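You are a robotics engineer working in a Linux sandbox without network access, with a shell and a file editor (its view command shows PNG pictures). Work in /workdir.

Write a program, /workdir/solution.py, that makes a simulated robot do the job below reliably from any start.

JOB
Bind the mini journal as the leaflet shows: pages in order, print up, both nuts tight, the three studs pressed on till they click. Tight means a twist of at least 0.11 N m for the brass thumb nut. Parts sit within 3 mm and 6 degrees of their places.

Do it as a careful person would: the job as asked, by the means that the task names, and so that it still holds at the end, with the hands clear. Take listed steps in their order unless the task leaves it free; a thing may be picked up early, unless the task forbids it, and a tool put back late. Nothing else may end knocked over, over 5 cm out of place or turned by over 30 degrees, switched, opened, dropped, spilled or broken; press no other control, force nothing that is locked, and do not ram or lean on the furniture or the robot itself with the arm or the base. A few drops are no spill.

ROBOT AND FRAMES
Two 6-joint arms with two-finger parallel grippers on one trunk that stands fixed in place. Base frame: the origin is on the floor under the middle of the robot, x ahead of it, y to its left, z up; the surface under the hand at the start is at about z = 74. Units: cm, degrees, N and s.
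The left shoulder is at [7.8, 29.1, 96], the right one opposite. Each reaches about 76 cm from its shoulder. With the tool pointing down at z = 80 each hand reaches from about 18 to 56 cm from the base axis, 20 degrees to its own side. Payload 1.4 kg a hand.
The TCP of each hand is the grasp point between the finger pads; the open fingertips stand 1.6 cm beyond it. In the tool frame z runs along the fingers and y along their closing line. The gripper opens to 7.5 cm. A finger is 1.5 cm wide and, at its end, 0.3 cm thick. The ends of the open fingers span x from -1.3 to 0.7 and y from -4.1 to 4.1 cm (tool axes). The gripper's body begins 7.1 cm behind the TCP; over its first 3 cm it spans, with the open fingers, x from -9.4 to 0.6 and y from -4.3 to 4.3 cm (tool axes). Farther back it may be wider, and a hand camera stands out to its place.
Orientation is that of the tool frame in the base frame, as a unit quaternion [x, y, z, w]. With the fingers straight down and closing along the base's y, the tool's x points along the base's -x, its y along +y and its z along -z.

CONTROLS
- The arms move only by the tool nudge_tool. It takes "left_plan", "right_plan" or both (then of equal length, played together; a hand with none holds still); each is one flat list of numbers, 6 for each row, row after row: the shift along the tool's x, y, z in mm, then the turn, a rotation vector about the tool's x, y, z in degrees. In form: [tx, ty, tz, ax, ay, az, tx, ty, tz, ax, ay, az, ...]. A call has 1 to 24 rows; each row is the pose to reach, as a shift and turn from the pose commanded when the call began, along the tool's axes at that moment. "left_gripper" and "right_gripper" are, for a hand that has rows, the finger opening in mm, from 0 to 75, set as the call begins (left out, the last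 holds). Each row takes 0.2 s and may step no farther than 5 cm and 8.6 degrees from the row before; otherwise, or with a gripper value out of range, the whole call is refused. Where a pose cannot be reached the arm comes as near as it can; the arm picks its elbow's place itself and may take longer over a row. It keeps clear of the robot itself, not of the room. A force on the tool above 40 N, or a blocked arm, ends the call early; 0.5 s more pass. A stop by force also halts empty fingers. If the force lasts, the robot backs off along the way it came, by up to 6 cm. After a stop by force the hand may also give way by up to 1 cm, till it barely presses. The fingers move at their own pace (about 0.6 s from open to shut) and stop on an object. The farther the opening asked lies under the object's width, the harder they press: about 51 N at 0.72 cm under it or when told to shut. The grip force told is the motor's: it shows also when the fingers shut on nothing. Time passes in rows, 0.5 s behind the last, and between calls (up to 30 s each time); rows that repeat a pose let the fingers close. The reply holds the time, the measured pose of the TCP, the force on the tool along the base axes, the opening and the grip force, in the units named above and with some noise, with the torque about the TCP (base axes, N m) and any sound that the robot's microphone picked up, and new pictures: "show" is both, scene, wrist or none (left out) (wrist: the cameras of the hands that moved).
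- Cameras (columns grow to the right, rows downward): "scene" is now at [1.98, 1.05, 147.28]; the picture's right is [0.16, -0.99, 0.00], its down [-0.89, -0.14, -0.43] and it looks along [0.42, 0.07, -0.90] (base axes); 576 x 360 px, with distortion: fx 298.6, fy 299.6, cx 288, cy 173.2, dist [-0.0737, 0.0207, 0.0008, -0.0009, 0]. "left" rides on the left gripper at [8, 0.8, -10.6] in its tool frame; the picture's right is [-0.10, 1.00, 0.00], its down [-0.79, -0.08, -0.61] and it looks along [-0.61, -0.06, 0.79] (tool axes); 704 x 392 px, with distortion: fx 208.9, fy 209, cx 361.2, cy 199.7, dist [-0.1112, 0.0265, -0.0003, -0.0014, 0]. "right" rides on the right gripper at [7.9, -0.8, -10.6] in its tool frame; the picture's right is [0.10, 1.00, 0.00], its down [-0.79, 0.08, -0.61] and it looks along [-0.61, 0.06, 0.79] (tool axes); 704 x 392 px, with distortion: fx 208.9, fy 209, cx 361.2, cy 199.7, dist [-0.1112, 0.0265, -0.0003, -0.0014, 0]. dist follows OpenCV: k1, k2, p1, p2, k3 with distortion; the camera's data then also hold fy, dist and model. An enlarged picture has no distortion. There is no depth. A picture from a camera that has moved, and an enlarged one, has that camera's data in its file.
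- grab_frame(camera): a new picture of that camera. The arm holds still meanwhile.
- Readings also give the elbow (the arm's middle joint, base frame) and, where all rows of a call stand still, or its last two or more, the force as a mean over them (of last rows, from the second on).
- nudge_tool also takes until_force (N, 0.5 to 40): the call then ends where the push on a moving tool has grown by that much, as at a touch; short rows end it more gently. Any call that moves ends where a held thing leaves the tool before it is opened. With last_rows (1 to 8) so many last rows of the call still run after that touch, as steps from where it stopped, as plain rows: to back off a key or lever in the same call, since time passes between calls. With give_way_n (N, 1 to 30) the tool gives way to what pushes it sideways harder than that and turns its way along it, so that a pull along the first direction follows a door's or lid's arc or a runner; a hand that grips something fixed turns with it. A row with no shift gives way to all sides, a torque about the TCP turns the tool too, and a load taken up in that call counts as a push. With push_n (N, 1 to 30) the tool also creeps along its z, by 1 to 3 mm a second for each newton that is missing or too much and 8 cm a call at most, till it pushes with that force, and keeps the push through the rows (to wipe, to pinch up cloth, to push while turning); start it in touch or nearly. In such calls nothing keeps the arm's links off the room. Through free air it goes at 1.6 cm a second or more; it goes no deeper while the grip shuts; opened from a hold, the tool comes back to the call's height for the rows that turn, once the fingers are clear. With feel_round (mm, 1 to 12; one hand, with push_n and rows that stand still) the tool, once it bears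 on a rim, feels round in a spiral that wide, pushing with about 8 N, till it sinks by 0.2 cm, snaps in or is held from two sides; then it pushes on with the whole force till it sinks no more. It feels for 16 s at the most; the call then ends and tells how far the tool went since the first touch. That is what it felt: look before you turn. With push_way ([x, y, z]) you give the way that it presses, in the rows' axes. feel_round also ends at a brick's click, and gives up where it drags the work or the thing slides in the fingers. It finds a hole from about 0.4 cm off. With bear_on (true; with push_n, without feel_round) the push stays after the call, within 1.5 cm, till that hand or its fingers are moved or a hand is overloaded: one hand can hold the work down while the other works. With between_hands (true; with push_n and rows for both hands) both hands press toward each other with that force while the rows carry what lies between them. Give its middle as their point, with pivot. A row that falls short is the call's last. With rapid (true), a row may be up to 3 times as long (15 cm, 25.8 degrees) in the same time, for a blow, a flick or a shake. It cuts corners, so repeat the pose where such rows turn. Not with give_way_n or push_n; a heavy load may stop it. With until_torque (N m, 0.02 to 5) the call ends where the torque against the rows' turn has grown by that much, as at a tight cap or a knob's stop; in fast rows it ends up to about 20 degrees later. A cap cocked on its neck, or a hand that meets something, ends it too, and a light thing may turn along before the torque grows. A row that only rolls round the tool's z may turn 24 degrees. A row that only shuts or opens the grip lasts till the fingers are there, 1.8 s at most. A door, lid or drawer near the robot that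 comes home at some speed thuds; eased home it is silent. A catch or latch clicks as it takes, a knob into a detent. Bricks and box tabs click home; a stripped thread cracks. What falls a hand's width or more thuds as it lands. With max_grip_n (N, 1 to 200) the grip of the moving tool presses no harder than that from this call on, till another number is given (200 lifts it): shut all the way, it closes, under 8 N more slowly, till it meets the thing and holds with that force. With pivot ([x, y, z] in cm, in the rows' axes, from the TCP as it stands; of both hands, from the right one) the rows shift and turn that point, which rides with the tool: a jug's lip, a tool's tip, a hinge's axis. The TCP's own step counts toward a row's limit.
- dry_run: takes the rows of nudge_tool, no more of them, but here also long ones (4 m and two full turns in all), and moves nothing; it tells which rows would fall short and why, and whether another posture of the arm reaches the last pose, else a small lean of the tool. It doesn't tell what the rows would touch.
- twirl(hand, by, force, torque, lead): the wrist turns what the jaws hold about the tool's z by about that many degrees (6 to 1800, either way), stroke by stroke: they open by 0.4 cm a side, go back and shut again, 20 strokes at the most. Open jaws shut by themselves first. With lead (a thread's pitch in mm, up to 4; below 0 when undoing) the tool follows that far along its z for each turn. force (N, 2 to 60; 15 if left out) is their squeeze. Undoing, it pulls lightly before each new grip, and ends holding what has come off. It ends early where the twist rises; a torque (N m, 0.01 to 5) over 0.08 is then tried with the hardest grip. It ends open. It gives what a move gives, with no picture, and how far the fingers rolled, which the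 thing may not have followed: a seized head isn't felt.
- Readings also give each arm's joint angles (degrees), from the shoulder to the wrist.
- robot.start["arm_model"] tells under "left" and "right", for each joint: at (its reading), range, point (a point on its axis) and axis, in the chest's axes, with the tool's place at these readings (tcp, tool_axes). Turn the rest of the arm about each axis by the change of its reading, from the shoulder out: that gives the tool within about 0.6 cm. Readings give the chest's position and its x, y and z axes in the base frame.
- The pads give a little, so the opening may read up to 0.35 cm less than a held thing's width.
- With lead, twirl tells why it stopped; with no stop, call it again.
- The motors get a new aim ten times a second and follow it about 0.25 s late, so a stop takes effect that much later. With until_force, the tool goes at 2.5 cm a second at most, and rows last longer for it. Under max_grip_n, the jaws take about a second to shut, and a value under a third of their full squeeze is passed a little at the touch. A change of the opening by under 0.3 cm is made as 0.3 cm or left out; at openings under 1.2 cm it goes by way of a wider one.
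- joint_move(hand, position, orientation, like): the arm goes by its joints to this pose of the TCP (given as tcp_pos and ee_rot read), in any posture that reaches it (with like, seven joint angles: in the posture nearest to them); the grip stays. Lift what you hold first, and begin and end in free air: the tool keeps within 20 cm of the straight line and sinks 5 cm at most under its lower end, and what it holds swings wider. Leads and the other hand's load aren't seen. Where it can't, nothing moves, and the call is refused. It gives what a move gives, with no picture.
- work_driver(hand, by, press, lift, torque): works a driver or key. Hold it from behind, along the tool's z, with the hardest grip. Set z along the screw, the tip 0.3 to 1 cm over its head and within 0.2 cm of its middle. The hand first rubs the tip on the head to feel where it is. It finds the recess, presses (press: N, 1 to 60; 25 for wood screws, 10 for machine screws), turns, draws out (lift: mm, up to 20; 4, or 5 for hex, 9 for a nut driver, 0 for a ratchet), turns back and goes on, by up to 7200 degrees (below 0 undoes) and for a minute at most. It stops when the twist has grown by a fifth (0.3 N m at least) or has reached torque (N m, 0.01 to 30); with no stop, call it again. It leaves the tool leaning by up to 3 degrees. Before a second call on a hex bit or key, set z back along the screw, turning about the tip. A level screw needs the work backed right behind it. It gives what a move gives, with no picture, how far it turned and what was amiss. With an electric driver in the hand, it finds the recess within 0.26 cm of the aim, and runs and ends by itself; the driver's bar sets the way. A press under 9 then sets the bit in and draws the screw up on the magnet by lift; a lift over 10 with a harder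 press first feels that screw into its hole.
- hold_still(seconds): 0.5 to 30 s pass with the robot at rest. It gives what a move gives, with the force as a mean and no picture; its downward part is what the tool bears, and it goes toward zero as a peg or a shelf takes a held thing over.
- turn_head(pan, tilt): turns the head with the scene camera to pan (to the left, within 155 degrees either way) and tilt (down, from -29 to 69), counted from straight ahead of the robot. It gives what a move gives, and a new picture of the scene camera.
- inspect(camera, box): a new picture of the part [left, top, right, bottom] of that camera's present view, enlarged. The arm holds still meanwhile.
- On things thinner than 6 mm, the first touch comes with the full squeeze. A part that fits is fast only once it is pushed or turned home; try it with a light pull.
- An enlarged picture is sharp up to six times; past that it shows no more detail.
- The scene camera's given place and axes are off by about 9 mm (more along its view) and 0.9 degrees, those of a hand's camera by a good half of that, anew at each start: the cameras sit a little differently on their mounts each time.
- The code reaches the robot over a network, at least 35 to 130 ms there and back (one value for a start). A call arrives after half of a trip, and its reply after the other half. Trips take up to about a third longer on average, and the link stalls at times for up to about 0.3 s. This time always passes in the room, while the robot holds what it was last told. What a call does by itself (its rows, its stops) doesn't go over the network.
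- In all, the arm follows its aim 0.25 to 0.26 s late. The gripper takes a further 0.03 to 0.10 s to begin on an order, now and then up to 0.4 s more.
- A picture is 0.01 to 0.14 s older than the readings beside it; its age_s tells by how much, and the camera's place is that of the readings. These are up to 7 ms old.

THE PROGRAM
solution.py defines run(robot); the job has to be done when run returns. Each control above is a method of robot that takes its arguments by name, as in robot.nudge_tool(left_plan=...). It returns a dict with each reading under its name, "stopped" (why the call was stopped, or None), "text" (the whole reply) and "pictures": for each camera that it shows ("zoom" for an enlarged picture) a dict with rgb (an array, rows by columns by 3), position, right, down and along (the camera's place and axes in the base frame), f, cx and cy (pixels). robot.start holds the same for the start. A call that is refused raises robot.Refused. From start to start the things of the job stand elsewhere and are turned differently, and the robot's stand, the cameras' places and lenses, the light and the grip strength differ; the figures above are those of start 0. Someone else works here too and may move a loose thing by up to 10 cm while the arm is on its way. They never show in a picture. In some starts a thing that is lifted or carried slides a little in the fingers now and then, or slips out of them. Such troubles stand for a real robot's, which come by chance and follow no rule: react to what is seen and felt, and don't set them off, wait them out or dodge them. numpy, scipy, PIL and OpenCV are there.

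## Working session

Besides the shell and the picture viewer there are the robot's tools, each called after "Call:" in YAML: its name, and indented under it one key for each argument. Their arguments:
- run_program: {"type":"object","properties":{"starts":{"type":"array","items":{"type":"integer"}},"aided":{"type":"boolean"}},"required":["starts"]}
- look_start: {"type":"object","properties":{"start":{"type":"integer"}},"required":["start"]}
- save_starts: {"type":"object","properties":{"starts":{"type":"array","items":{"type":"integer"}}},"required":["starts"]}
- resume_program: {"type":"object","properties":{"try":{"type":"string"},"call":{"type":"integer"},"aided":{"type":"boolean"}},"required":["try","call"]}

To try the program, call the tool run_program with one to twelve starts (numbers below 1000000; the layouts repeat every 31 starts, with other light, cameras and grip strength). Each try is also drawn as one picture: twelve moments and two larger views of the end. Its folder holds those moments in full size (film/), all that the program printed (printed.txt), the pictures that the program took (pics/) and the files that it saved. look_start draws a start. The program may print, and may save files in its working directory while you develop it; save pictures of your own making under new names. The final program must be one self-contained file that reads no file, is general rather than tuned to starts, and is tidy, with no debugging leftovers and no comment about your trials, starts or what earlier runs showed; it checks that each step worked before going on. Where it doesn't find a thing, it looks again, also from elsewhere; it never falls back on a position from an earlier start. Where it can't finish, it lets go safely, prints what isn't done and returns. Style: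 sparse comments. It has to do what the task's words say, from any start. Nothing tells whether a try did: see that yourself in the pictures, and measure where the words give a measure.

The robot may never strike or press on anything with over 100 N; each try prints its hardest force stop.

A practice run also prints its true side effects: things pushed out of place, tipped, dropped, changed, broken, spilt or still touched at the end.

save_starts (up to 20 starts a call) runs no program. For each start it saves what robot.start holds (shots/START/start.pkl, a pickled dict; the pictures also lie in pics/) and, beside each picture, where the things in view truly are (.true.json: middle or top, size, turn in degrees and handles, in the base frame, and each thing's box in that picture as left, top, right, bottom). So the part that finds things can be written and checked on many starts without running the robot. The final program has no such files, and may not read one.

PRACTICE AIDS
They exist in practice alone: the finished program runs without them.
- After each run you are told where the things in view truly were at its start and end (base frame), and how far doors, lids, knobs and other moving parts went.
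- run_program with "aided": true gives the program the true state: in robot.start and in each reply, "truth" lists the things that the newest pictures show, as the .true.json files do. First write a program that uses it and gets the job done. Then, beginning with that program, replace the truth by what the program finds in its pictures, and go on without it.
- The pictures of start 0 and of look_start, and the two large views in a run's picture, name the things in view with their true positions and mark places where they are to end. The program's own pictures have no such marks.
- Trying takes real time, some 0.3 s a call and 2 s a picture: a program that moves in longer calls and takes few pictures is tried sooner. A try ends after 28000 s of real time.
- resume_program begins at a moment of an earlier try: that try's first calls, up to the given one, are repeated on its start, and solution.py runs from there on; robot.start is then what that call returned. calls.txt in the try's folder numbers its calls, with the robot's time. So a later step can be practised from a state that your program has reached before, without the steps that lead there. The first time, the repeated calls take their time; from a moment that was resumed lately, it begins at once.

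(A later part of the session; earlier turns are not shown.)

```bash
cd /workdir; cat src/c_hand.py src/h_bench.py
```

```text
JOINTS = [0, 1, 3, 4, 5, 6]
JOINT_SCATTER = np.array([0.14, 0.18, 0.18, 0.2, 0.18, 0.18])
LOOK_SCATTER = np.array([0.12] * 3 + [0.17] * 3)
LAGS = np.array([[-0.26, -1.15, -0.5, -0.38, -0.47, -0.4], [0.26, 0.85, 0.35, 0.38, 0.45, 0.4]])
LAG_SPREAD = np.array([0.2, 0.8, 0.6, 0.4, 0.35, 0.35])
JOINT_SETS = [np.array(s, bool) for s in itertools.product((0, 1), repeat=6) if any(s)]
STIFFNESS = np.array([1.4, 1.4, 1.4, 0.17, 0.17, 0.17])
TRUNK_FRONT, TRUNK_TOP = 16.5, 85.5
BODY = np.array([*itertools.product((-9.4, -6, -3, 0.6), np.linspace(-4.5, 4.5, 7), (-7.1, -8.1, -9.1, -10.1)),
                 *[(-PAD - rise, y, REACH - rise) for rise in range(3, 9) for y in (-3, -1, 1, 3)]])
CAMERA = np.array([*itertools.product((-1.2, 0, 1.2), (-1.2, 1.2), (-2.4, -1.2, 0))])
ERROR_SIZES = np.array([2.0] * 6 + [1.0] * 3 + [0.5] * 3 + [0.6] * 3 + [1.0] * 3)


class Hand:
    """One arm. It learns its joints' friction from the readings and its true pose from the pictures."""

    def __init__(self, robot, side):
        self.robot, self.side, self.sign = robot, side, 1 if side == "left" else -1
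        model = robot.start["arm_model"][side]
        chest = frame(robot.start["chest position"], np.array(robot.start["chest axes"]).T)
        self.zero = np.array(model["at"])[JOINTS]
        self.limits = np.array(model["range"])[JOINTS].T
        self.points = carry(chest, np.array(model["point"])[JOINTS])
        self.axes = unit(np.array(model["axis"])[JOINTS] @ chest[:3, :3].T)
        self.home = frame(carry(chest, model["tcp"]),
                          Rotation.from_matrix(chest[:3, :3] @ np.array(model["tool_axes"]).T).as_matrix())
        self.lens = View(robot.start["pictures"][side])
        self.told_mount = inv(self.home) @ self.lens.told
        self.mount = self.told_mount.copy()
        self.world = np.eye(4)
        self.lag, self.snaps, self.offset = LAGS.copy(), 0, 0.1 * np.eye(3, 4)
        self.forget()
        self.hear(robot.start)
        self.aim, self.synced = self.told, False

    def forget(self):
        self.normal, self.evidence = np.diag(ERROR_SIZES ** -2), np.zeros(len(ERROR_SIZES))
        self.error, self.rest = np.zeros(len(ERROR_SIZES)), np.zeros(6)
        self.seen_at = self.learnt_at = self.grey = None

    def hear(self, reply):
        self.reply = reply
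        self.q = np.array(reply[self.side + "_joint angles"])[JOINTS]
        self.told = frame(reply[self.side + "_tcp_pos"], self.chain(self.q)[0][:3, :3])
        self.width = reply[self.side + "_grip_width"]
        self.snaps += any(sound in str(reply.get("heard")) for sound in ("snap", "click"))
        return reply

    def chain(self, q):
        """The tool's pose, its Jacobian (cm and degrees per degree) and the joints' places."""
        R, t, axes, points = np.eye(3), np.zeros(3), [], []
        turns = Rotation.from_rotvec(self.axes * np.radians(q - self.zero)[:, None]).as_matrix()
        for axis, point, Q in zip(self.axes, self.points, turns):
            axes.append(R @ axis)
            points.append(R @ point + t)
            t, R = R @ (point - Q @ point) + t, R @ Q
        T, axes, points = frame(t, R) @ self.home, np.array(axes), np.array(points)
        return T, np.vstack([np.radians(np.cross(axes, T[:3, 3] - points)).T, axes.T]), points

    def error_terms(self, q):
        T, J, points = self.chain(q)
        out = unit((T[:3, 3] - points[0]) * [1, 1, 0])
        sag = J[:, 1:4] * ((T[:3, 3] - points[1:4]) @ out) / 40
        swing = np.vstack([np.radians(np.cross(np.eye(3), T[:3, 3] - points[1])).T, np.eye(3)])
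        return T, J, np.hstack([J, np.eye(6)[:, :3], swing, np.vstack([np.zeros((3, 3)), T[:3, :3]]), sag])

    def true_at(self, q, told=None):
        """The true pose in the world at these joint readings, and the Jacobian in the world's axes."""
        T, J, terms = self.error_terms(q)
        error = terms @ self.error
        if self.seen_at is not None:
            error = error + self.rest * np.exp(-(norm(T[:3, 3] - self.seen_at[:3, 3]) / 20) ** 2)
        return self.world @ moved(T if told is None else told, error), np.kron(np.eye(2), self.world[:3, :3]) @ J

    @property
    def pose(self):
        return self.true_at(self.q, self.told)[0]

    @property
    def shoulder(self):
        return carry(self.world, self.points[0])

    @property
    def body(self):
        """Points on the gripper's body and camera, in the tool's frame."""
        return np.vstack([BODY, carry(self.mount, CAMERA)])

    def trunk_lift(self, T):
        """How far a pose has to be raised to pass well clear of the robot's trunk."""
        x, _, z = carry(inv(self.world) @ T, self.body).T
        return max((TRUNK_TOP + 3.5 - 3 * np.maximum(x - TRUNK_FRONT - 1, 0) - z).max(), 0)

    def trunk_room(self, told):
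        """How far the gripper stays from the trunk at a pose in the base frame."""
        return norm(np.maximum(carry(told, self.body)[:, ::2] - [TRUNK_FRONT, TRUNK_TOP], 0), axis=1).min()

    def sees(self, T, point):
        """Whether the camera looks past the trunk at a point."""
        eye, point = carry(inv(self.world), [carry(T, self.mount[:3, 3]), point])
        return np.interp(TRUNK_TOP, [point[2], eye[2]], [point[0], eye[0]]) > TRUNK_FRONT + 0.8

    def bearing(self, point):
        return heading(np.asarray(point)[:2] - self.shoulder[:2])

    def nearest(self, goal, q=None, margin=1.0, bend=5.0):
        """The joint readings that come nearest to a true pose, and by how much they miss it."""
        low, high = self.limits[0] + margin, self.limits[1] - margin
        low[2] = bend
        if q is None:
            swing = heading(carry(inv(self.world), goal[:3, 3]) - self.points[0])
            roll = (heading((inv(self.world) @ goal)[:2, 1]) - 90 - swing + 180) % 360 - 180
            q = np.clip([swing * self.axes[0, 2], 50, 60, 60, 90, roll * self.axes[5, 2]], low, high)
        weight = np.array([1, 1, 1, 0.35, 0.35, 0.35])
        for _ in range(30):
            T, J = self.true_at(q)
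            miss, J = weight * gap(goal, T), weight[:, None] * J
            if norm(miss) < 0.004:
                break
            J = J * ~np.where(J.T @ miss < 0, q <= low, q >= high)
            step = np.linalg.solve(J.T @ J + 2e-5 * np.eye(6), J.T @ miss)
            q, before = np.clip(q + step * min(1, 25 / max(np.abs(step).max(), 1e-9)), low, high), q
            if np.abs(q - before).max() < 0.005:
                break
        return q, norm(miss)

    def elbow(self, goal, margin=4.0):
        """How far the elbow is bent at a pose, 0 where it is out of reach."""
        if norm(goal[:2, 3] - self.shoulder[:2]) > 73 or self.sign * (self.shoulder[1] - goal[1, 3]) > 47:
            return 0
        if self.trunk_room(inv(self.world) @ goal) < 0.5 or norm(carry(goal, self.body)[:, :2] - self.shoulder[:2], axis=1).min() < 9:
            return 0
        q, miss = self.nearest(goal, margin=margin)
        return q[2] if miss < 0.02 and q[2] < 150 and self.trunk_room(self.chain(q)[0]) > 0.6 else 0

    def send(self, aims, opening=None, **options):
        if opening is not None:
            options[self.side + "_gripper"] = float(np.clip(10 * opening, 0, 75))
        rows = [self.aim]
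        for T in aims:
            start, step = rows[-1], gap(T, rows[-1])
            count = int(max(norm(step[:3]) / 4.8, norm(step[3:]) / 8.3)) + 1
            rows += [moved(start, step * k / count) for k in range(1, count + 1)]
        for first in range(1, len(rows), 24):
            steps = [inv(self.aim) @ T for T in rows[first:first + 24]]
            plan = [float(v) for S in steps for v in (*10 * S[:3, 3], *angles(S[:3, :3]))]
            reply = self.hear(self.robot.nudge_tool(**{self.side + "_plan": plan}, **options))
            self.aim = self.aim @ steps[-1]
            if reply["stopped"] or "out of reach" in reply["text"]:
                self.aim, self.synced = self.told, False
                break
        return reply

    def follow(self, path, learn=True, **options):
        """Leads the joints along path, each ahead of it by its friction's dead band.

        The give-way mode tracks most closely. The last row puts each joint in the middle of its
        band, where it doesn't creep.
        """
        aims, way, since, start = [], np.zeros(6), self.q, self.q
        for q in path:
            going = np.abs(q - since) > 0.04
            way, since = np.where(going, np.sign(q - since), way), np.where(going, q, since)
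            aims.append(self.chain(q + self.lag.mean(0) + way * np.ptp(self.lag, axis=0) / 2)[0])
        self.send(aims + [aims[-1], self.chain(q + self.lag.mean(0))[0]], give_way_n=30, **options)
        if self.reply["stopped"] or "out of reach" in self.reply["text"]:
            raise Trouble(f"the {self.side} hand was stopped: {self.reply['stopped'] or 'out of reach'}")
        for j in np.nonzero((np.abs(q - start) > 0.1) & (way == np.sign(q - start)) & self.synced & learn)[0]:
            change = 0.25 * np.clip(q[j] - self.q[j], -0.5, 0.5)
            if abs(self.q[j] - start[j]) < 0.05:
                change = way[j] * max(abs(change), 0.08)
            self.lag[int(way[j] > 0), j] += change
        self.lag = np.clip(self.lag, LAGS - LAG_SPREAD, LAGS + LAG_SPREAD)

    def line(self, q, goal, pace, slack=0.1):
        at = self.true_at(q)[0]
        step, path = gap(goal, at), []
        count = int(np.ceil(max(norm(step[:3]) / pace, norm(step[3:]) / 7.6, 1e-6)))
        for share in np.arange(1, count + 1) / count:
            q, miss = self.nearest(moved(at, share * step), q)
            if miss > slack:
                raise Trouble(f"the {self.side} hand can't get there")
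            path.append(q)
        return path

    def arrive(self, path, **options):
        before = path[-2] if len(path) > 1 else self.q
        self.follow(path[:-1] + [0.35 * before + 0.65 * path[-1], path[-1]], **{"learn": len(path) < 7, **options})

    def go(self, *goals, pace=2.5, slack=0.1, **options):
        """Moves through the goals in straight lines, at most pace cm a row."""
        path = [self.q]
        for goal in goals:
            path += self.line(path[-1], goal, pace, slack)
        self.arrive(path[1:], **options)

    def travel(self, goal, lift, **options):
        """Rises, crosses by the joints and comes down to goal; lift tells how far a pose has to be raised."""
        path = self.line(self.q, raised(self.pose, lift(self.pose)), 1.5, 9)
        over = self.nearest(raised(goal, lift(goal)))[0]
        count = int(np.max(np.abs(over - path[-1]) / [3.5, 4, 6, 6, 6, 6])) + 2
        for q in np.linspace(path[-1], over, count)[1:]:
            T = self.true_at(q)[0]
            path.append(self.nearest(raised(T, lift(T)), q)[0])
        self.arrive(path + self.line(path[-1], goal, 2.0, 9), **options)

    def dip_way(self):
        """The step of the tool for each cm that the shoulder alone lowers it, and the shoulder's turn."""
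        column = self.true_at(self.q)[1][:, 1]
        return column / -column[2], np.eye(6)[1] / -column[2]

    def dip(self, by):
        """Lowers the tool by the shoulder alone, so that the other joints stay stuck where they are."""
        self.follow([self.q + self.dip_way()[1] * d for d in np.linspace(0, by, int(abs(by) / 0.25) + 2)[1:]], False)

    def lower(self, by):
        """Dips till the tool has sunk by that much, or is held up by a few newtons."""
        goal, behind = self.pose[2, 3] - by, 0
        for _ in range(3):
            aim = goal - min(0.7 * behind, 0.4)
            self.dip(self.pose[2, 3] - aim)
            behind = self.pose[2, 3] - aim
            if self.pose[2, 3] < goal + 0.12:
                break

    def bear(self, q, point, forces):
        """Presses straight down at point with these forces in turn, by winding the joints' springs from q."""
        T, J = self.true_at(q)
        give = (np.degrees(J[:3].T @ -UP) + J[3:].T @ np.cross(point - T[:3, 3], -UP)) / 100 / STIFFNESS
        return self.send([self.chain(q + self.lag.mean(0) + give * force)[0] for force in forces], give_way_n=30)

    def settle(self, goal, measure, tries=12):
        """Corrects, with as few joints as will do, till measure @ (what is left of the way) is under 1."""
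        for _ in range(tries):
            T, J = self.true_at(self.q, self.told)
            miss, J = measure @ gap(goal, T), measure @ J
            if norm(miss) < 1:
                return True
            best, least = None, np.inf
            for use in JOINT_SETS:
                step = np.zeros(6)
                step[use] = np.linalg.solve(J[:, use].T @ J[:, use] + 0.05 * np.eye(use.sum()), J[:, use].T @ miss)
                cost = norm(miss - J @ step) ** 2 + 0.5 * norm(J[:, use] * JOINT_SCATTER[use]) ** 2
                if cost < least:
                    best, least = step, cost
            self.follow([self.q + best])
        return False

    def sync(self, goal=None):
        """A joint move in free air to a pose as read, after which the commanded pose is known exactly."""
        goal = self.told if goal is None else goal
        try:
            self.hear(self.robot.joint_move(hand=self.side, position=goal[:3, 3].tolist(),
                                            orientation=Rotation.from_matrix(goal[:3, :3]).as_quat().tolist(),
                                            like=np.insert(self.q, 2, 0).tolist()))
        except self.robot.Refused:
            return False
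        self.aim, self.synced = goal, True
        return True

    def grip(self, opening, force=None):
        self.send([self.aim], opening=opening, **({"max_grip_n": force} if force else {}))
        return self.width

    def picture(self, points, width):
        """An enlarged picture around points, at least width pixels of the camera's view wide."""
        uv = np.clip(self.lens.project(np.atleast_2d(points), self.pose @ self.mount), 0, self.lens.size)
        shape = self.lens.size / self.lens.size[0]
        half = shape * min(max(width, 1.15 * (np.ptp(uv, axis=0) / shape).max()), 520) / 2
        middle = np.clip((uv.min(0) + uv.max(0)) / 2, half, self.lens.size - half)
        box = [int(round(v)) for v in (*(middle - half), *(middle + half))]
        view = View(self.robot.inspect(camera=self.side, box=box)["pictures"]["zoom"])
        self.catch_up(view.told @ inv(self.told_mount))
        view.T, view.grey = self.pose @ self.mount, self.grey
        return view

    def catch_up(self, told):
        """The arm may have crept since its reading. A picture tells its pose anew, but for a fixed offset that is learnt."""
        lever = np.eye(3) - told[:3, :3] @ self.home[:3, :3].T
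        self.offset += lever.T @ np.c_[lever, told[:3, 3] - self.reply[self.side + "_tcp_pos"]]
        self.told = frame(told[:3, 3] - lever @ np.linalg.solve(self.offset[:, :3], self.offset[:, 3]), told[:3, :3])

    def look(self, points, width=380):
        """A picture whose pose, and with it the hand's, is taken from the mat's grid. A surprising one is taken again."""
< truncated lines 287-290 >
                locate(view, *((0.3, 1.0) if away < 6 else (0.6, 2.0) if away < 99 else (1.6, 4.0)))
            except Trouble:
                if self.seen_at is None:
                    raise
                view.grey, view.support = self.grey, 0
                return view
            if self.seen_at is None or norm(gap(view.T @ inv(self.mount), self.pose) * [1, 1, 1, 0.5, 0.5, 0.5]) < 1.0:
                break
        self.grey = view.grey
        self.learn(gap(inv(self.world) @ view.T @ inv(self.mount), self.told))
        return view

    def learn(self, error):
        """Takes in how far the tool is off its reading here. What goes against all that is known counts less."""
        terms = self.error_terms(self.q)[2]
        if self.learnt_at is None or norm(gap(self.told, self.learnt_at) * [1, 1, 1, 0.3, 0.3, 0.3]) > 3:
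            news = error - terms @ self.error
            surprise = news @ np.linalg.solve(terms @ np.linalg.solve(self.normal, terms.T) + np.diag(LOOK_SCATTER ** 2), news)
            weighted = terms.T / LOOK_SCATTER ** 2 / max(surprise / 20, 1)
            self.normal, self.evidence = self.normal + weighted @ terms, self.evidence + weighted @ error
            self.error, self.learnt_at = np.linalg.solve(self.normal, self.evidence), self.told
        self.rest, self.seen_at = error - terms @ self.error, self.told

    def fingertips(self, views):
        """Finds the camera's true place on the gripper from the open fingertips, dark in all the views."""
        view, half = views[0], self.width / 2 + 0.1
        light = cv2.GaussianBlur(np.max([v.rgb.max(2) for v in views], 0), (0, 0), 1.2)
        rays = []
        for sign in (-1, 1):
            tip, root = view.project([[0.6, sign * half, TIP], [-0.3, sign * (half + 0.2), -1.5]], self.told_mount)
            way = unit(root - tip)
            s, t = np.arange(-110.0, 130), np.arange(-90.0, 91)
            pixels = tip + s[:, None, None] * way + t[None, :, None] * np.array([way[1], -way[0]])
            patch = np.where(view.inside(pixels, 0), view.sample(pixels, light), np.nan)
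            dark, bright = np.nanpercentile(patch[-40:], 25), np.nanpercentile(patch[:90], 50)
            mask = (patch < dark + 0.5 * min(bright - dark, dark + 30)).astype(np.uint8)
            mask = cv2.morphologyEx(mask, cv2.MORPH_OPEN, np.ones((3, 3), np.uint8))
            labels = cv2.connectedComponents(mask)[1]
            rows, columns = np.nonzero(labels == np.bincount(labels.ravel(), minlength=2)[1:].argmax() + 1)
            if bright < 1.4 * dark or len(rows) < 1500 or (rows < rows.min() + 12).sum() > 330:
                raise Trouble("a fingertip doesn't show")
            apex = pixels[rows.min(), 0] + columns[rows < rows.min() + 4].mean() * np.array([way[1], -way[0]])
            rays.append(view.ray(apex, self.told_mount))
        both = np.c_[-rays[0], rays[1]]
        depth = np.linalg.lstsq(both, [0, 2 * half, 0], rcond=None)[0]
        place = np.array([0.6, 0, TIP]) - (rays[0] * depth[0] + rays[1] * depth[1]) / 2
        if norm(both @ depth - [0, 2 * half, 0]) > 0.25 or norm(place - self.told_mount[:3, 3]) > 3:
            raise Trouble("the fingertips don't fit the camera")
        self.mount = frame(place, self.told_mount[:3, :3])


PARKED = np.array([24.0, 40.0, 100.0])
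HEAD_ZOOMS = [((-20, 22), (-17, 17)), ((-20, 22), (11, 45)), ((-20, 22), (-45, -11)), ((12, 39), (-42, 42))]
SWEEP = [(13, -5), (13, 5), (0, 0), (-12, 0), (5, -24), (5, 24)]
HELD = [0.02, 0.02, 0.02, 0.2, 0.2, 0.2]
ASIDE, DITHER = np.array([0.1, 0.1, 0]), np.outer([0, 0, 0.07, -0.05], [1, 0, 0])


class Bench:
    """What is known of the things on the bench, and the moves that all steps share. One hand works at a time."""

    def __init__(self, robot):
        self.robot = robot
        self.hands = [Hand(robot, side) for side in ("left", "right")]
        self.sheets, self.nuts, self.studs = binding_order(), nuts(), studs()
        self.things, self.done = self.sheets + self.nuts + self.studs, []
        self.leaflet = self.hand = self.load = self.hold = self.span = self.source = self.support = self.trouble = None
        self.board = np.eye(4)
        self.head_turns = [(0, 58), (8, 64), (-8, 53)]

    def others(self, thing):
        return [other for other in [*self.things, self.leaflet] if other is not thing and other.T is not None]

    def level(self, count):
        """The top of the stack with that many sheets on it."""
        return BOARD_Z + sum(sheet.thickness for sheet in self.sheets[:count])

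    def prepare(self):
        for hand in self.hands:
            hand.travel(tool(PARKED * [1, hand.sign, 1]), lambda T: 0, opening=7.5)
            hand.sync()
        view = self.survey()[0]
        R = turn([0, 0, heading((view.T @ inv(view.told))[:3, 0])])
        for hand in self.hands:
            hand.world = frame((view.T[:3, 3] - R @ view.told[:3, 3]) * [1, 1, 0], R)
        for hand in sorted(self.hands, key=lambda hand: -norm(hand.shoulder[:2])):
            self.use(hand)
            self.calibrate()

    def head_views(self):
        pan, tilt = self.head_turns[0]
        self.head_turns.append(self.head_turns.pop(0))
        whole = View(self.robot.turn_head(pan=pan, tilt=tilt)["pictures"]["scene"])
        world, views = inv(find_mat(whole)), []
        for xs, ys in HEAD_ZOOMS:
            uv = whole.project([[x, y, MAT_Z] for x in xs for y in ys], world @ whole.told)
            box = np.clip([uv.min(0), uv.max(0)], 0, whole.size).astype(int).ravel().tolist()
            view = View(self.robot.inspect(camera="scene", box=box)["pictures"]["zoom"])
            view.T = world @ view.told
            view.grey = views[0].grey if views else None
            views.append(locate(view, 1.0, 2.0) if xs[0] < 0 else view)
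            world = view.T @ inv(view.told)
        return views

    def survey(self):
        """Looks over the bench from the head for all that is still loose."""
        self.park()
        for _ in range(6):
            try:
                views = self.head_views()
                break
            except Trouble:
                continue
        else:
            raise Trouble("the mat doesn't show")
        self.leaflet = self.leaflet or Leaflet(views[-1])
        say("   leaflet", self.leaflet.T[:2, 3], heading(self.leaflet.T[:3, 0]))  #D
        for thing in self.things:
            if thing not in self.done:
                score, T = thing.spot(views, self.others(thing))
                say("   spot", thing.name, score, T[:3, 3] if score else None) if score < 0.85 or thing.T is None and self.done else 0  #D
                if score > 0.6 and (thing.T is None or norm(T[:2, 3] - thing.T[:2, 3]) > 2):
                    thing.T, thing.view, thing.astray = T, None, bool(self.done)
        return views

    def search(self, thing):
        """Looks for a thing from the head and, while it doesn't show clearly, from the hands."""
        views, thing.astray = self.survey(), True
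        for x, y in SWEEP:
            if thing.T is not None:
                return
            self.use(self.nearest_hand([x, y]))
            self.cross(self.vantage(np.array([x, y, 92.0])))
            views.append(self.hand.look([[x + dx, y + dy, MAT_Z] for dx in (-8, 8) for dy in (-14, 14)]))
            score, T = thing.spot(views[-1:], self.others(thing))
            say("   sweep", x, y, score, T[:3, 3] if score else None)  #D
            thing.T = T if score > 0.6 else None
        score, T = thing.spot(views, self.others(thing))
        if score < 0.25:
            thing.refuted = ()
            raise Trouble(f"the {thing.name} is nowhere to be seen")
        thing.T = T

    def calibrate(self):
        """Finds the camera's place on the hand and the hand's over the mat, and checks both on the posts."""
        hand, tips = self.hand, [[PAD, y, TIP] for y in (-4.8, 4.8)]
        views = [hand.picture(carry(hand.pose, tips), 100)]
        for x, y, z in ((-9, 7, 89), (-11, 12, 91), (-7, 4, 88), (-12, 1, 90)):
            hand.forget()
            try:
                self.cross(self.vantage([x, y * hand.sign, z]))
                views.append(hand.picture(carry(hand.pose, tips), 100))
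                hand.fingertips(views)
                hand.look([x + 4, y * hand.sign, MAT_Z])
                self.cross(self.vantage([-2, POST_Y, 86]))
                if self.measure_posts(hand.look([0, POST_Y, BOARD_Z])):
                    return
            except Trouble as trouble:
                say("calibrate", trouble)  #D
                continue
        raise Trouble(f"the {hand.side} hand can't find its place over the mat")

    def vantage(self, point):
        """The pose at point, or as near to it as will do, from which the camera looks on."""
        for back, lean in ((0, 0), (0, 10), (0, 20), (3, 20), (3, 30), (6, 30), (9, 30), (12, 30)):
            yaw = self.hand.bearing(point) * min(back / 6, 1)
            goal = tool(point - turn([0, 0, self.hand.bearing(point)])[:, 0] * back, lean, yaw)
            if self.hand.elbow(goal) > 35:
                return goal
        raise Trouble("a place to look from is out of reach")

    def measure_posts(self, view):
        """Follows the back board's play in the jig. Tells whether the posts show where they should."""
        places = [self.board @ frame([x, POST_Y, POST_Z - 0.5]) for x in (-POST_X, POST_X)]
        fits = [POST.fit([view], T, [0.2, 0.2, 0.01, 0.1, 0.1, 0.1]) for T in places]
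        shifts = np.array([gap(T, place)[:3] for (T, _), place in zip(fits, places)])
        say("posts", fits[0][0][:2, 3], fits[1][0][:2, 3], fits[0][1], fits[1][1], view.support)  #D
        if np.ptp(shifts[:, 0]) > 0.12:
            shifts[:, 0] = min(shifts[:, 0], key=abs)
        if min(sureness for _, sureness in fits) < 0.5 or np.abs(shifts).max() > 0.3:
            return False
        near, far = shifts + [T[:3, 3] for T in places]
        R = turn([0, 0, heading(far - near)])
        self.board = frame(((near + far) / 2 - R @ [0, POST_Y, 0]) * [1, 1, 0], R)
        return True

    def park(self):
        if self.hand is not None:
            self.cross(self.hand.world @ tool(PARKED * [1, self.hand.sign, 1]))
            self.hand = None

    def nearest_hand(self, place):
        return min(self.hands, key=lambda hand: norm(hand.shoulder[:2] - place[:2]) - 8 * (hand is self.hand))

    def use(self, hand):
        if hand is not self.hand:
            self.park()
            self.hand = hand

    def cross(self, goal, opening=None):
        """Goes to goal over everything on the bench, low with a load so that a slip does no harm."""
        hand = self.hand
        points = np.vstack([finger_points(max(hand.width, opening or 0)), hand.body])
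        if self.load is not None:
            points = np.vstack([points, carry(self.hold, self.load.shell)])
        floor = 81.0 if self.load is None else 78.5

        def lift(T):
            at = carry(T, points)
            return max(crossing_lift(at, floor), hand.trunk_lift(T), (self.leaflet.top_at(at, 1.3, 2.5) - at[:, 2]).max())

        hand.travel(goal, lift, opening=opening)

    def see(self, thing, T):
        view = self.hand.look(carry(T, 1.2 * thing.shell))
        self.support = view.support
        return [view if isinstance(thing, Sheet) else self.hand.picture(T[:3, 3], 120)]

    def grasp(self, thing, width, force):
        if not -0.6 < self.hand.grip(0, force) - width < 0.35:
            raise Trouble(f"the fingers missed the {thing.name}")
        self.load, self.hold, self.span, self.source = thing, inv(self.hand.pose) @ thing.T, width, self.hand.pose
        self.hold[1, 3], thing.T, thing.view = 0, None, None

    def watch(self, sigma=HELD, slip=None, hidden=0.0):
        """Sees where the load sits in the fingers now, and gives its pose."""
        if self.hand.width < self.span - 0.6:
            raise Trouble(f"the {self.load.name} slipped out")
        views = self.see(self.load, self.hand.pose @ self.hold)
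        T = self.load.find(views, self.hand.pose @ self.hold, sigma, slip or self.load.slip, hidden=hidden + self.load.hidden)
        say("   watch", T[:3, 3], "slip", gap(T, self.hand.pose @ self.hold), self.load.sure, self.support)  #D
        self.hold = inv(self.hand.pose) @ T
        return T

    def line_up(self, entry, points, tolerance, height):
        """Brings the load to where a dip by height takes these points of it to their places at entry."""
        hand = self.hand
        for _ in range(8):
            self.watch()
            way = hand.dip_way()[0]
            goal = moved(entry @ inv(self.hold), -height * way)
            measure = gauge(carry(entry, points), tolerance, goal[:3, 3]) @ (np.eye(6) + np.outer(way, np.eye(6)[2]))
            measure, miss = np.vstack([measure, np.diag([0, 0, 3, 0.25, 0.25, 0.1])[2:]]), gap(goal, hand.pose)
            say("   line", measure @ miss, hand.q[2])  #D
            if norm(measure @ miss) < 1.2:
                return
            if norm(miss[:3]) > 0.6 or norm(miss[3:5]) > 3:
                hand.go(goal, pace=0.7)
            else:
                hand.settle(goal, measure, 4)
        self.watch()

    def let_go(self, T, extra=0.9):
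        thing, self.load = self.load, None
        thing.T = T
        self.hand.grip(self.span + extra)
        self.hand.go(raised(self.hand.pose, 4), slack=9)

    def set_down(self, goal):
        """Takes the tool to goal, or as near to it as the load and the fingers leave room for, and lets go."""
        hand, thing = self.hand, self.load
        self.cross(raised(goal, 1.2))
        with contextlib.suppress(Trouble):
            self.watch()
        points = np.vstack([carry(self.hold, thing.underside), finger_points(self.span, self.span + 0.9)])
        goal = raised(goal, 0.12 - headroom(carry(goal, points), self.others(thing)))
        hand.go(raised(goal, 0.1), pace=0.5)
        hand.look(goal[:3, 3])
        hand.settle(goal, np.diag(1 / np.array([0.5, 0.5, 0.15, 2, 2, 4])), 5)
        say("   set down", (hand.pose @ self.hold)[:3, 3], tilt(hand.pose @ self.hold), gap(goal, hand.pose))  #D
        self.let_go(raised(hand.pose @ self.hold, -0.15))

    def closed_tips(self, point):
        """Brings the shut fingers to just above point, leaning as far as the reach asks for."""
        ways = [(hand, frame(point) @ pinch(lean, 0, 0, PAD * np.sin(np.radians(lean)))) for hand in self.hands for lean in range(0, 45, 5)]
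        hand, goal = min(ways, key=lambda way: 10 * easing(way[0].elbow(way[1])) + 180 - tilt(way[1]) + 10 * (way[0] is not self.hand))
        self.use(hand)
        self.cross(raised(goal, 2), opening=0)
        hand.look(point)
        hand.go(raised(goal, 0.8), pace=0.7)
        hand.look(point)
        hand.settle(moved(goal, -0.8 * hand.dip_way()[0]), np.diag(1 / np.array([0.15, 0.15, 0.2, 3, 3, 5])), 6)
```

```bash
cd /workdir; (timeout 200 python3 -u t84.py > t84.out 2>&1 &); cat src/i_sheets.py src/k_job.py src/z_run.py
```

```text
LANE_X, LOW, HIGH = -13.5, 79.2, 83.1


def rail_stops(bench, sheet):
    """Free places on the rails, the nearest to the jig first."""
    spots = lattice(*np.outer([-1, 1], sheet.shell[-1, :2] + [0.6, 2.2]), 0.5)[2]
    spots, others = at_level(spots, 0.2), bench.others(sheet)
    places = [frame([x, side * y, RAIL_Z + sheet.thickness]) for y in np.arange(10.5 + sheet.width / 2, 35 - sheet.width / 2, 1.5)
              for x in (-7.5, 7.5) for side in (-1, 1)]
    return [T for T in places if (ground(carry(T, sheet.shell * [0.5, 1, 1])) == RAIL_Z).all()
            and max(other.top_at(carry(T, spots)).max() for other in others) == 0]


def lying_under(bench, sheet):
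    """The loose sheets that it lies on."""
    points = carry(sheet.T, sheet.underside)
    return [other for other in bench.others(sheet) if isinstance(other, Sheet) and other not in bench.done
            and (np.abs(other.top_at(points) - points[:, 2]) < 0.12).mean() > 0.3]


def sheet_grip(bench, sheet, source, target):
    """The cost, hand and grip of the easiest way to carry a sheet. Leaning and a stretched arm cost precision."""
    best, others = (np.inf, None, None), bench.others(sheet)
    fingers = finger_points(*sheet.width + np.array([-0.2, 0.9, 1.9]))
    for lean, shift in itertools.product([*range(0, 50, 5), -10, -20], (0, -1.5, 1.5, -2.5, 2.5)):
        cost = abs(lean) / 10 + shift ** 2 / 3
        if cost >= best[0]:
            continue
        room = headroom(carry(source @ pinch(lean, 0, -sheet.thickness, shift), fingers), others)
        grip = pinch(lean, 0, -sheet.thickness - np.clip(room, 0, 0.3), shift)
        for hand in bench.hands if room > -0.13 else ():
            bend = hand.elbow(target @ grip)
            total = cost + easing(bend) + 2 * (room < 0.4) + 20 * max(-room - 0.04, 0)
            if bend > 25 and total < best[0] and headroom(carry(source @ grip, hand.body), others) > 0.3:
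                if all(hand.elbow(raised(T @ grip, up)) > 26 for T, up in ((source, 0), (source, 4), (target, 3))):
                    best = total, hand, grip
    return best


def sheet_route(bench, sheet, seat):
    """The hand, if any, the grip and, where the sheet is better taken anew on the way, a stop on the rails."""
    cost, hand, grip = sheet_grip(bench, sheet, sheet.T, seat)
    cost += 20 * bool(lying_under(bench, sheet))
    best, stops = (cost - 0.6, hand, grip, None), rail_stops(bench, sheet) if cost > 2.7 else []
    for stop in stops[::1 + 2 * (len(stops) // 20)]:
        onward = sheet_grip(bench, sheet, stop, seat)[0]
        if onward < best[0]:
            cost, hand, grip = sheet_grip(bench, sheet, sheet.T, stop)
            if onward + 0.1 * cost < best[0]:
                best = onward + 0.1 * cost, hand, grip, stop
    say("==", sheet.name, best[0], *(["no way"] if best[1] is None else [best[1].side, "lean", tilt(best[2] @ frame([0, 0, 0], DOWN)), best[2][:3, 3], None if best[3] is None else best[3][:2, 3]]))  #D
    return best[1:]


def overlook_sheet(bench, sheet):
    """Looks from two sides for a sheet that fell or was moved."""
    place, views = np.r_[sheet.T[:2, 3], RAIL_Z], []
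    sheet.T, sheet.astray, sheet.refuted = None, False, (*sheet.refuted, place)
    bench.use(bench.nearest_hand(place))
    for side in (-6, 6):
        bench.cross(bench.vantage(place + [0, side, 13]), opening=7.5)
        views.append(bench.hand.look(place + circle(11, 0, 8)))
    sheet.T, sheet.refuted = sheet.size_up(views, place, bench.others(sheet)), ()
    say("   found", sheet.T[:3, 3], angles(sheet.T[:3, :3]), [round(float(f[0]), 2) for f in sheet.fits[:4]], sheet.fits[0][1], bench.robot.truth(sheet.name.replace("cover", "rose")))  #D


def see_lying(bench, sheet):
    """Measures the sheet's pose. Gives how far it is from where it was thought to be."""
    before, sheet.astray = sheet.T, True
    views = bench.see(sheet, before)
    T = sheet.find(views, before, [0.5, 0.5, 0.3, 3, 3, 4], [1.2, 1.2, 0.6, 5, 5, 8])
    say("   lying", T[:3, 3], angles(T[:3, :3]), sheet.sure, bench.support)  #D
    flat = frame(T[:3, 3], turn([0, 0, heading(T[:3, 0])]))
    room = headroom(carry(flat, sheet.underside), bench.others(sheet), margin=0)
    flat[:3, 3] = views[0].on_level(views[0].project(T[:3, 3]), T[2, 3] - room)
    flat, sureness = sheet.fit(views, flat, [0.4, 0.4, 0.02, 0.1, 0.1, 3])
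    say("   flat", room, sureness)  #D
    if abs(room) < 1.4 and tilt(T) < 10 and sureness > sheet.sure - (0.25 if abs(room) < 0.35 and tilt(T) < 3.5 else 0.14):
        T = flat
    sheet.T, sheet.astray = T, False
    return norm(gap(T, before) * [1, 1, 4, 0.2, 0.2, 0.1])


def take_sheet(bench, sheet, grip):
    """Pinches the sheet by its long edges, unless it doesn't lie as planned.

    Where it lies flush on something, the fingertips feel for that or, if that is a loose sheet, stay just above it.
    """
    hand, flush = bench.hand, lowest(grip) > -sheet.thickness - 0.1
    bench.cross(raised(sheet.T @ grip, 2.5), opening=sheet.width + 1.9)
    hand.sync()
    if see_lying(bench, sheet) > 1:
        return False
    hand.go(raised(sheet.T @ grip, 0.3 if flush else 0.1), pace=1.5)
    if see_lying(bench, sheet) > 1:
        return False
    if not flush:
        hand.settle(sheet.T @ grip, np.diag(1 / np.array([0.5, 0.25, 0.12, 1.2, 2, 1.5])))
    elif lying_under(bench, sheet):
        goal = raised(sheet.T @ grip, sheet.spare - sheet.thickness - lowest(grip))
        hand.settle(goal, np.diag(1 / np.array([0.6, 0.4, 0.04, 0.5, 3, 2.5])), 16)
        say("   shallow", sheet.spare, gap(hand.pose, goal))  #D
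        sheet.spare -= 0.05
    else:
        hand.settle(raised(sheet.T @ grip, 0.3), np.diag(1 / np.array([0.5, 0.25, 0.12, 0.5, 2, 1.5])))
        hand.lower(0.5)
        say("   touch", gap(hand.pose, sheet.T @ grip), hand.reply[hand.side + "_contact_force"])  #D
    bench.grasp(sheet, sheet.width, 12)
    T = bench.watch([0.3, 0.3, 0.04, 0.25, 0.25, 2], [0.5, 0.3, 0.2, 2, 3, 3])
    say("   took", hand.width, "depth", T[2, 3] - sheet.thickness - lowest(hand.pose))  #D
    return True


def check_left_behind(bench, sheet, other):
    """Sees that the other, on which the sheet lay, has stayed. If not, it came along and lies under it again."""
    bench.cross(bench.vantage(other.T[:3, 3] + 7 * UP), opening=7.5)
    try:
        see_lying(bench, other)
    except Trouble:
        say("   came along", other.name)  #D
        other.T = frame([*sheet.T[:2, 3], RAIL_Z + other.thickness], turn([0, 0, heading(sheet.T[:3, 0])]))
        sheet.T, sheet.spare, other.astray = raised(other.T, sheet.thickness), sheet.spare + 0.11, False


def way_in(sheet, T):
    """The points by which a sheet comes from the jig's near end to above T, clear of the posts."""
    x, y = T[:2, 3]
    if not within(T[:3, 3], [12, 9]):
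        return [(LANE_X, np.clip(y, -9.5, 9.5), LOW), (x, y, LOW)]
    lane = min(y, POST_Y - 0.6 - sheet.width / 2) if abs(y) < 3 else y
    return [(LANE_X, lane, HIGH), (x, lane, HIGH), (x, y, HIGH)]


def carry_sheet(bench, goal):
    """Takes the sheet to above goal, low and over the jig only lengthwise: a slip then leaves it print up."""
    hand, start = bench.hand, bench.hand.pose @ bench.hold
    out, home = way_in(bench.load, start)[::-1], way_in(bench.load, goal)
    points = [out[0], home[-1]] if out[-1] == home[0] and out[0][2] == LOW else out + home
    poses = [frame(point, (goal if i else start)[:3, :3]) @ inv(bench.hold) for i, point in enumerate(points)]
    poses = [raised(T, hand.trunk_lift(T)) for T in poses]
    kept = [T for T in poses[1:-1] if hand.elbow(T)]
    if len(kept) == len(poses) - 2:
        hand.go(*poses, slack=1.5)
    else:
        say("   no lane", [hand.elbow(T) for T in poses])  #D
        bench.cross(poses[-1])


def thread_sheet(bench, sheet, seat):
    """Puts the sheet's holes over the posts and lowers it onto the stack."""
    hand, level = bench.hand, seat[2, 3] - sheet.thickness
    entry, aside = raised(seat, POST_Z - 0.1 - level), np.zeros(3)
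    for dither in DITHER:
        bench.line_up(frame(aside + dither) @ entry, sheet.holes, [0.08, 0.08, 0.22], 0.55)
        hand.lower(min((hand.pose @ bench.hold)[2, 3] - entry[2, 3] + 0.45, lowest(hand.pose) - level - 0.1))
        off = carry(bench.watch(hidden=0.25), sheet.holes) - carry(entry, sheet.holes)
        say("   dip", off.ravel(), hand.reply[hand.side + "_contact_force"])  #D
        if off[:, 2].max() < -0.15 and norm(off[:, :2], axis=1).max() < 0.28:
            break
        aside = np.clip(aside - 0.4 * off.mean(0), -ASIDE, ASIDE)
        hand.go(raised(hand.pose, 1.3), pace=0.7)
        bench.watch([0.06, 0.04, 0.08, 0.5, 0.8, 0.5])
    else:
        raise Trouble(f"the {sheet.name} doesn't go onto the posts")
    drop = min(lowest(hand.pose), (hand.pose @ bench.hold)[2, 3] - sheet.thickness) - level - 0.15
    hand.go(moved(hand.pose, np.r_[-off.mean(0)[:2], -drop, 0, 0, 0]), pace=0.5, learn=False)
    bench.let_go(seat)


def rub(bench, point, level, ways):
    """Lays the shut fingertips on point, not under level, and draws them along the ways. Gives how high they end."""
    bench.closed_tips(point)
    hand = bench.hand
    hand.lower(lowest(hand.pose) - level + 0.15)
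    say("   rub", point, lowest(hand.pose) - level, hand.reply[hand.side + "_contact_force"])  #D
    start = hand.aim
    shares = np.linspace(0, 1, 5)[1:, None]
    steps = np.vstack([a + shares * (b - a) for a, b in zip(np.vstack([0 * UP, ways]), np.array(ways, float))])
    hand.send([moved(start, np.r_[step, 0, 0, 0]) for step in steps], give_way_n=30)
    if not np.any(ways[-1]):
        hand.lower(lowest(hand.pose) - level + 0.15)
    height = lowest(hand.pose) - level
    say("   rubbed", height, hand.reply[hand.side + "_contact_force"])  #D
    hand.go(raised(hand.pose, 4), slack=9, opening=7)
    return height


def rub_down(bench, sheet, seat):
    """Frees a sheet that hangs on the posts' ledges. Tells whether it was felt to lie on the stack."""
    ways = [(-0.6, -0.6, 0), (0.6, 0.6, 0), (-0.6, 0.6, 0), (0.6, -0.6, 0), (0, 0, 0)]
    return rub(bench, carry(sheet.T, sheet.holes.mean(0)), seat[2, 3], ways) < 0.12


def draw_out(bench, sheet):
    """Draws a sheet that can't be pinched down its slope or, where it lies flat, toward the near rails."""
    normal, middle = sheet.T[:3, 2], sheet.T[:3, 3]
    way = unit(normal * normal[2] - UP) if tilt(sheet.T) > 8 else unit(([-7.5, 18 * np.sign(middle[1]), 0] - middle) * [1, 1, 0])
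    point = middle - 0.25 * sheet.width * way
    rub(bench, point, point[2] - 0.15, [2.0 * way])


def on_posts(sheet, seat):
    holes = carry(sheet.T, sheet.holes)
    return norm((holes - carry(seat, sheet.holes))[:, :2], axis=1).max() < 0.28 and holes[:, 2].max() < POST_Z + 0.35


def see_laid(bench, sheet, seat):
    """How far above its seat the sheet is seen on the posts."""
    views, sheet.astray = bench.see(sheet, seat), True
    sheet.T = sheet.find(views, seat, [0.1, 0.1, 0.03, 0.3, 0.3, 1], [0.04, 0.04, 0.7, 6, 6, 0.6])
    sheet.astray = not on_posts(sheet, seat) or sheet.sure < 0.6
    bench.measure_posts(views[0])
    say("   laid", (carry(sheet.T, sheet.holes) - carry(seat, sheet.holes)).ravel(), angles(sheet.T[:3, :3]), sheet.sure, bench.support, bench.robot.truth(sheet.name.replace("cover", "rose")))  #D
    return np.inf if sheet.astray else carry(sheet.T, sheet.holes)[:, 2].max() - seat[2, 3]


def bind_sheet(bench, sheet):
    """One move toward binding the sheet. Tells whether it now lies on the stack."""
    seat = bench.board @ frame([0, POST_Y - sheet.holes[0, 1], bench.level(bench.sheets.index(sheet) + 1)])
    looked = sheet.astray
    if looked:
        overlook_sheet(bench, sheet)
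    if on_posts(sheet, seat):
        felt = rub_down(bench, sheet, seat)
        bound = see_laid(bench, sheet, seat) < (1.0 if seat[2, 3] > LEDGE_Z - 0.15 else 0.3) and felt
    else:
        hand, grip, stop = sheet_route(bench, sheet, seat)
        if hand is None:
            if looked:
                draw_out(bench, sheet)
            sheet.astray = True
            return False
        bench.use(hand)
        under = lying_under(bench, sheet)
        if not take_sheet(bench, sheet, grip):
            return False
        carry_sheet(bench, seat if stop is None else stop)
        if stop is not None:
            bench.set_down(stop @ inv(bench.hold))
            for other in under:
                check_left_behind(bench, sheet, other)
            return False
        thread_sheet(bench, sheet, seat)
        bound = see_laid(bench, sheet, seat) < 0.2 and seat[2, 3] < LEDGE_Z - 0.15
    if bound:
        sheet.T = seat
    return bound


def recover(bench):
    """Frees the hand after trouble, and sets down what it still holds."""
    hand, thing = bench.hand, bench.load
    if hand is None:
        return
    if thing is not None and hand.grip(0) < bench.span - 0.6:
        if isinstance(thing, Sheet):
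            thing.T, thing.astray = hand.pose @ bench.hold, True
        thing = bench.load = None
    if thing is None and hand.width < 7:
        hand.grip(hand.width + 0.8)
    if hand.trunk_lift(hand.pose):
        hand.go(moved(hand.pose, np.r_[3.0, 0, 1, 0, 0, 0]), slack=9)
    hand.go(raised(hand.pose, 3), slack=9)
    hand.sync()
    if isinstance(thing, Sheet):
        stops = [T @ inv(bench.hold) for T in rail_stops(bench, thing)]
    else:
        stops = [] if thing is None else [landing(bench, hand, 180 - tilt(hand.pose), hand)]
    for stop in stops:
        if stop is not None and hand.elbow(stop) > 30:
            if isinstance(thing, Sheet):
                carry_sheet(bench, stop @ bench.hold)
            return bench.set_down(stop)
    if thing is not None:
        bench.set_down(bench.source)


def finish(bench, thing):
    """Works on a thing, move by move, till it is in its place. Tells whether it got there."""
    step = bind_sheet if thing in bench.sheets else screw_nut if thing in bench.nuts else press_stud
    patience = 20
    while patience > 0:
        patience -= 1 if thing.T is not None else 3
        try:
            if bench.load is not None:
                recover(bench)
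            if thing.T is None:
                bench.search(thing)
            if step(bench, thing):
                return True
        except (Trouble, ValueError, bench.robot.Refused) as trouble:
            say("TROUBLE", trouble if isinstance(trouble, Trouble) else traceback.format_exc())  #D
            bench.trouble = trouble
            with contextlib.suppress(Trouble):
                recover(bench)
    return False


def work(bench):
    for thing in bench.things:
        if thing not in bench.done:
            mark(bench)  #D
            if finish(bench, thing):
                bench.done.append(thing)
                say("DONE", thing.name)  #D
            elif thing in bench.sheets:
                return


def wind_up(bench):
    """Lets go, takes the hands clear and tells what is left undone."""
    for _ in range(3):
        try:
            if bench.load is not None:
                recover(bench)
            bench.park()
            break
        except Trouble:
            with contextlib.suppress(Trouble):
                recover(bench)
    left = [thing.name for thing in bench.things if thing not in bench.done]
    print(f"Not done: {', '.join(left)} ({bench.trouble})." if left else "The journal is bound.")


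def run(robot):
    bench = Bench(robot)
    try:
        bench.prepare()
        work(bench)
    except (Trouble, robot.Refused) as trouble:
        bench.trouble = trouble
    wind_up(bench)
```

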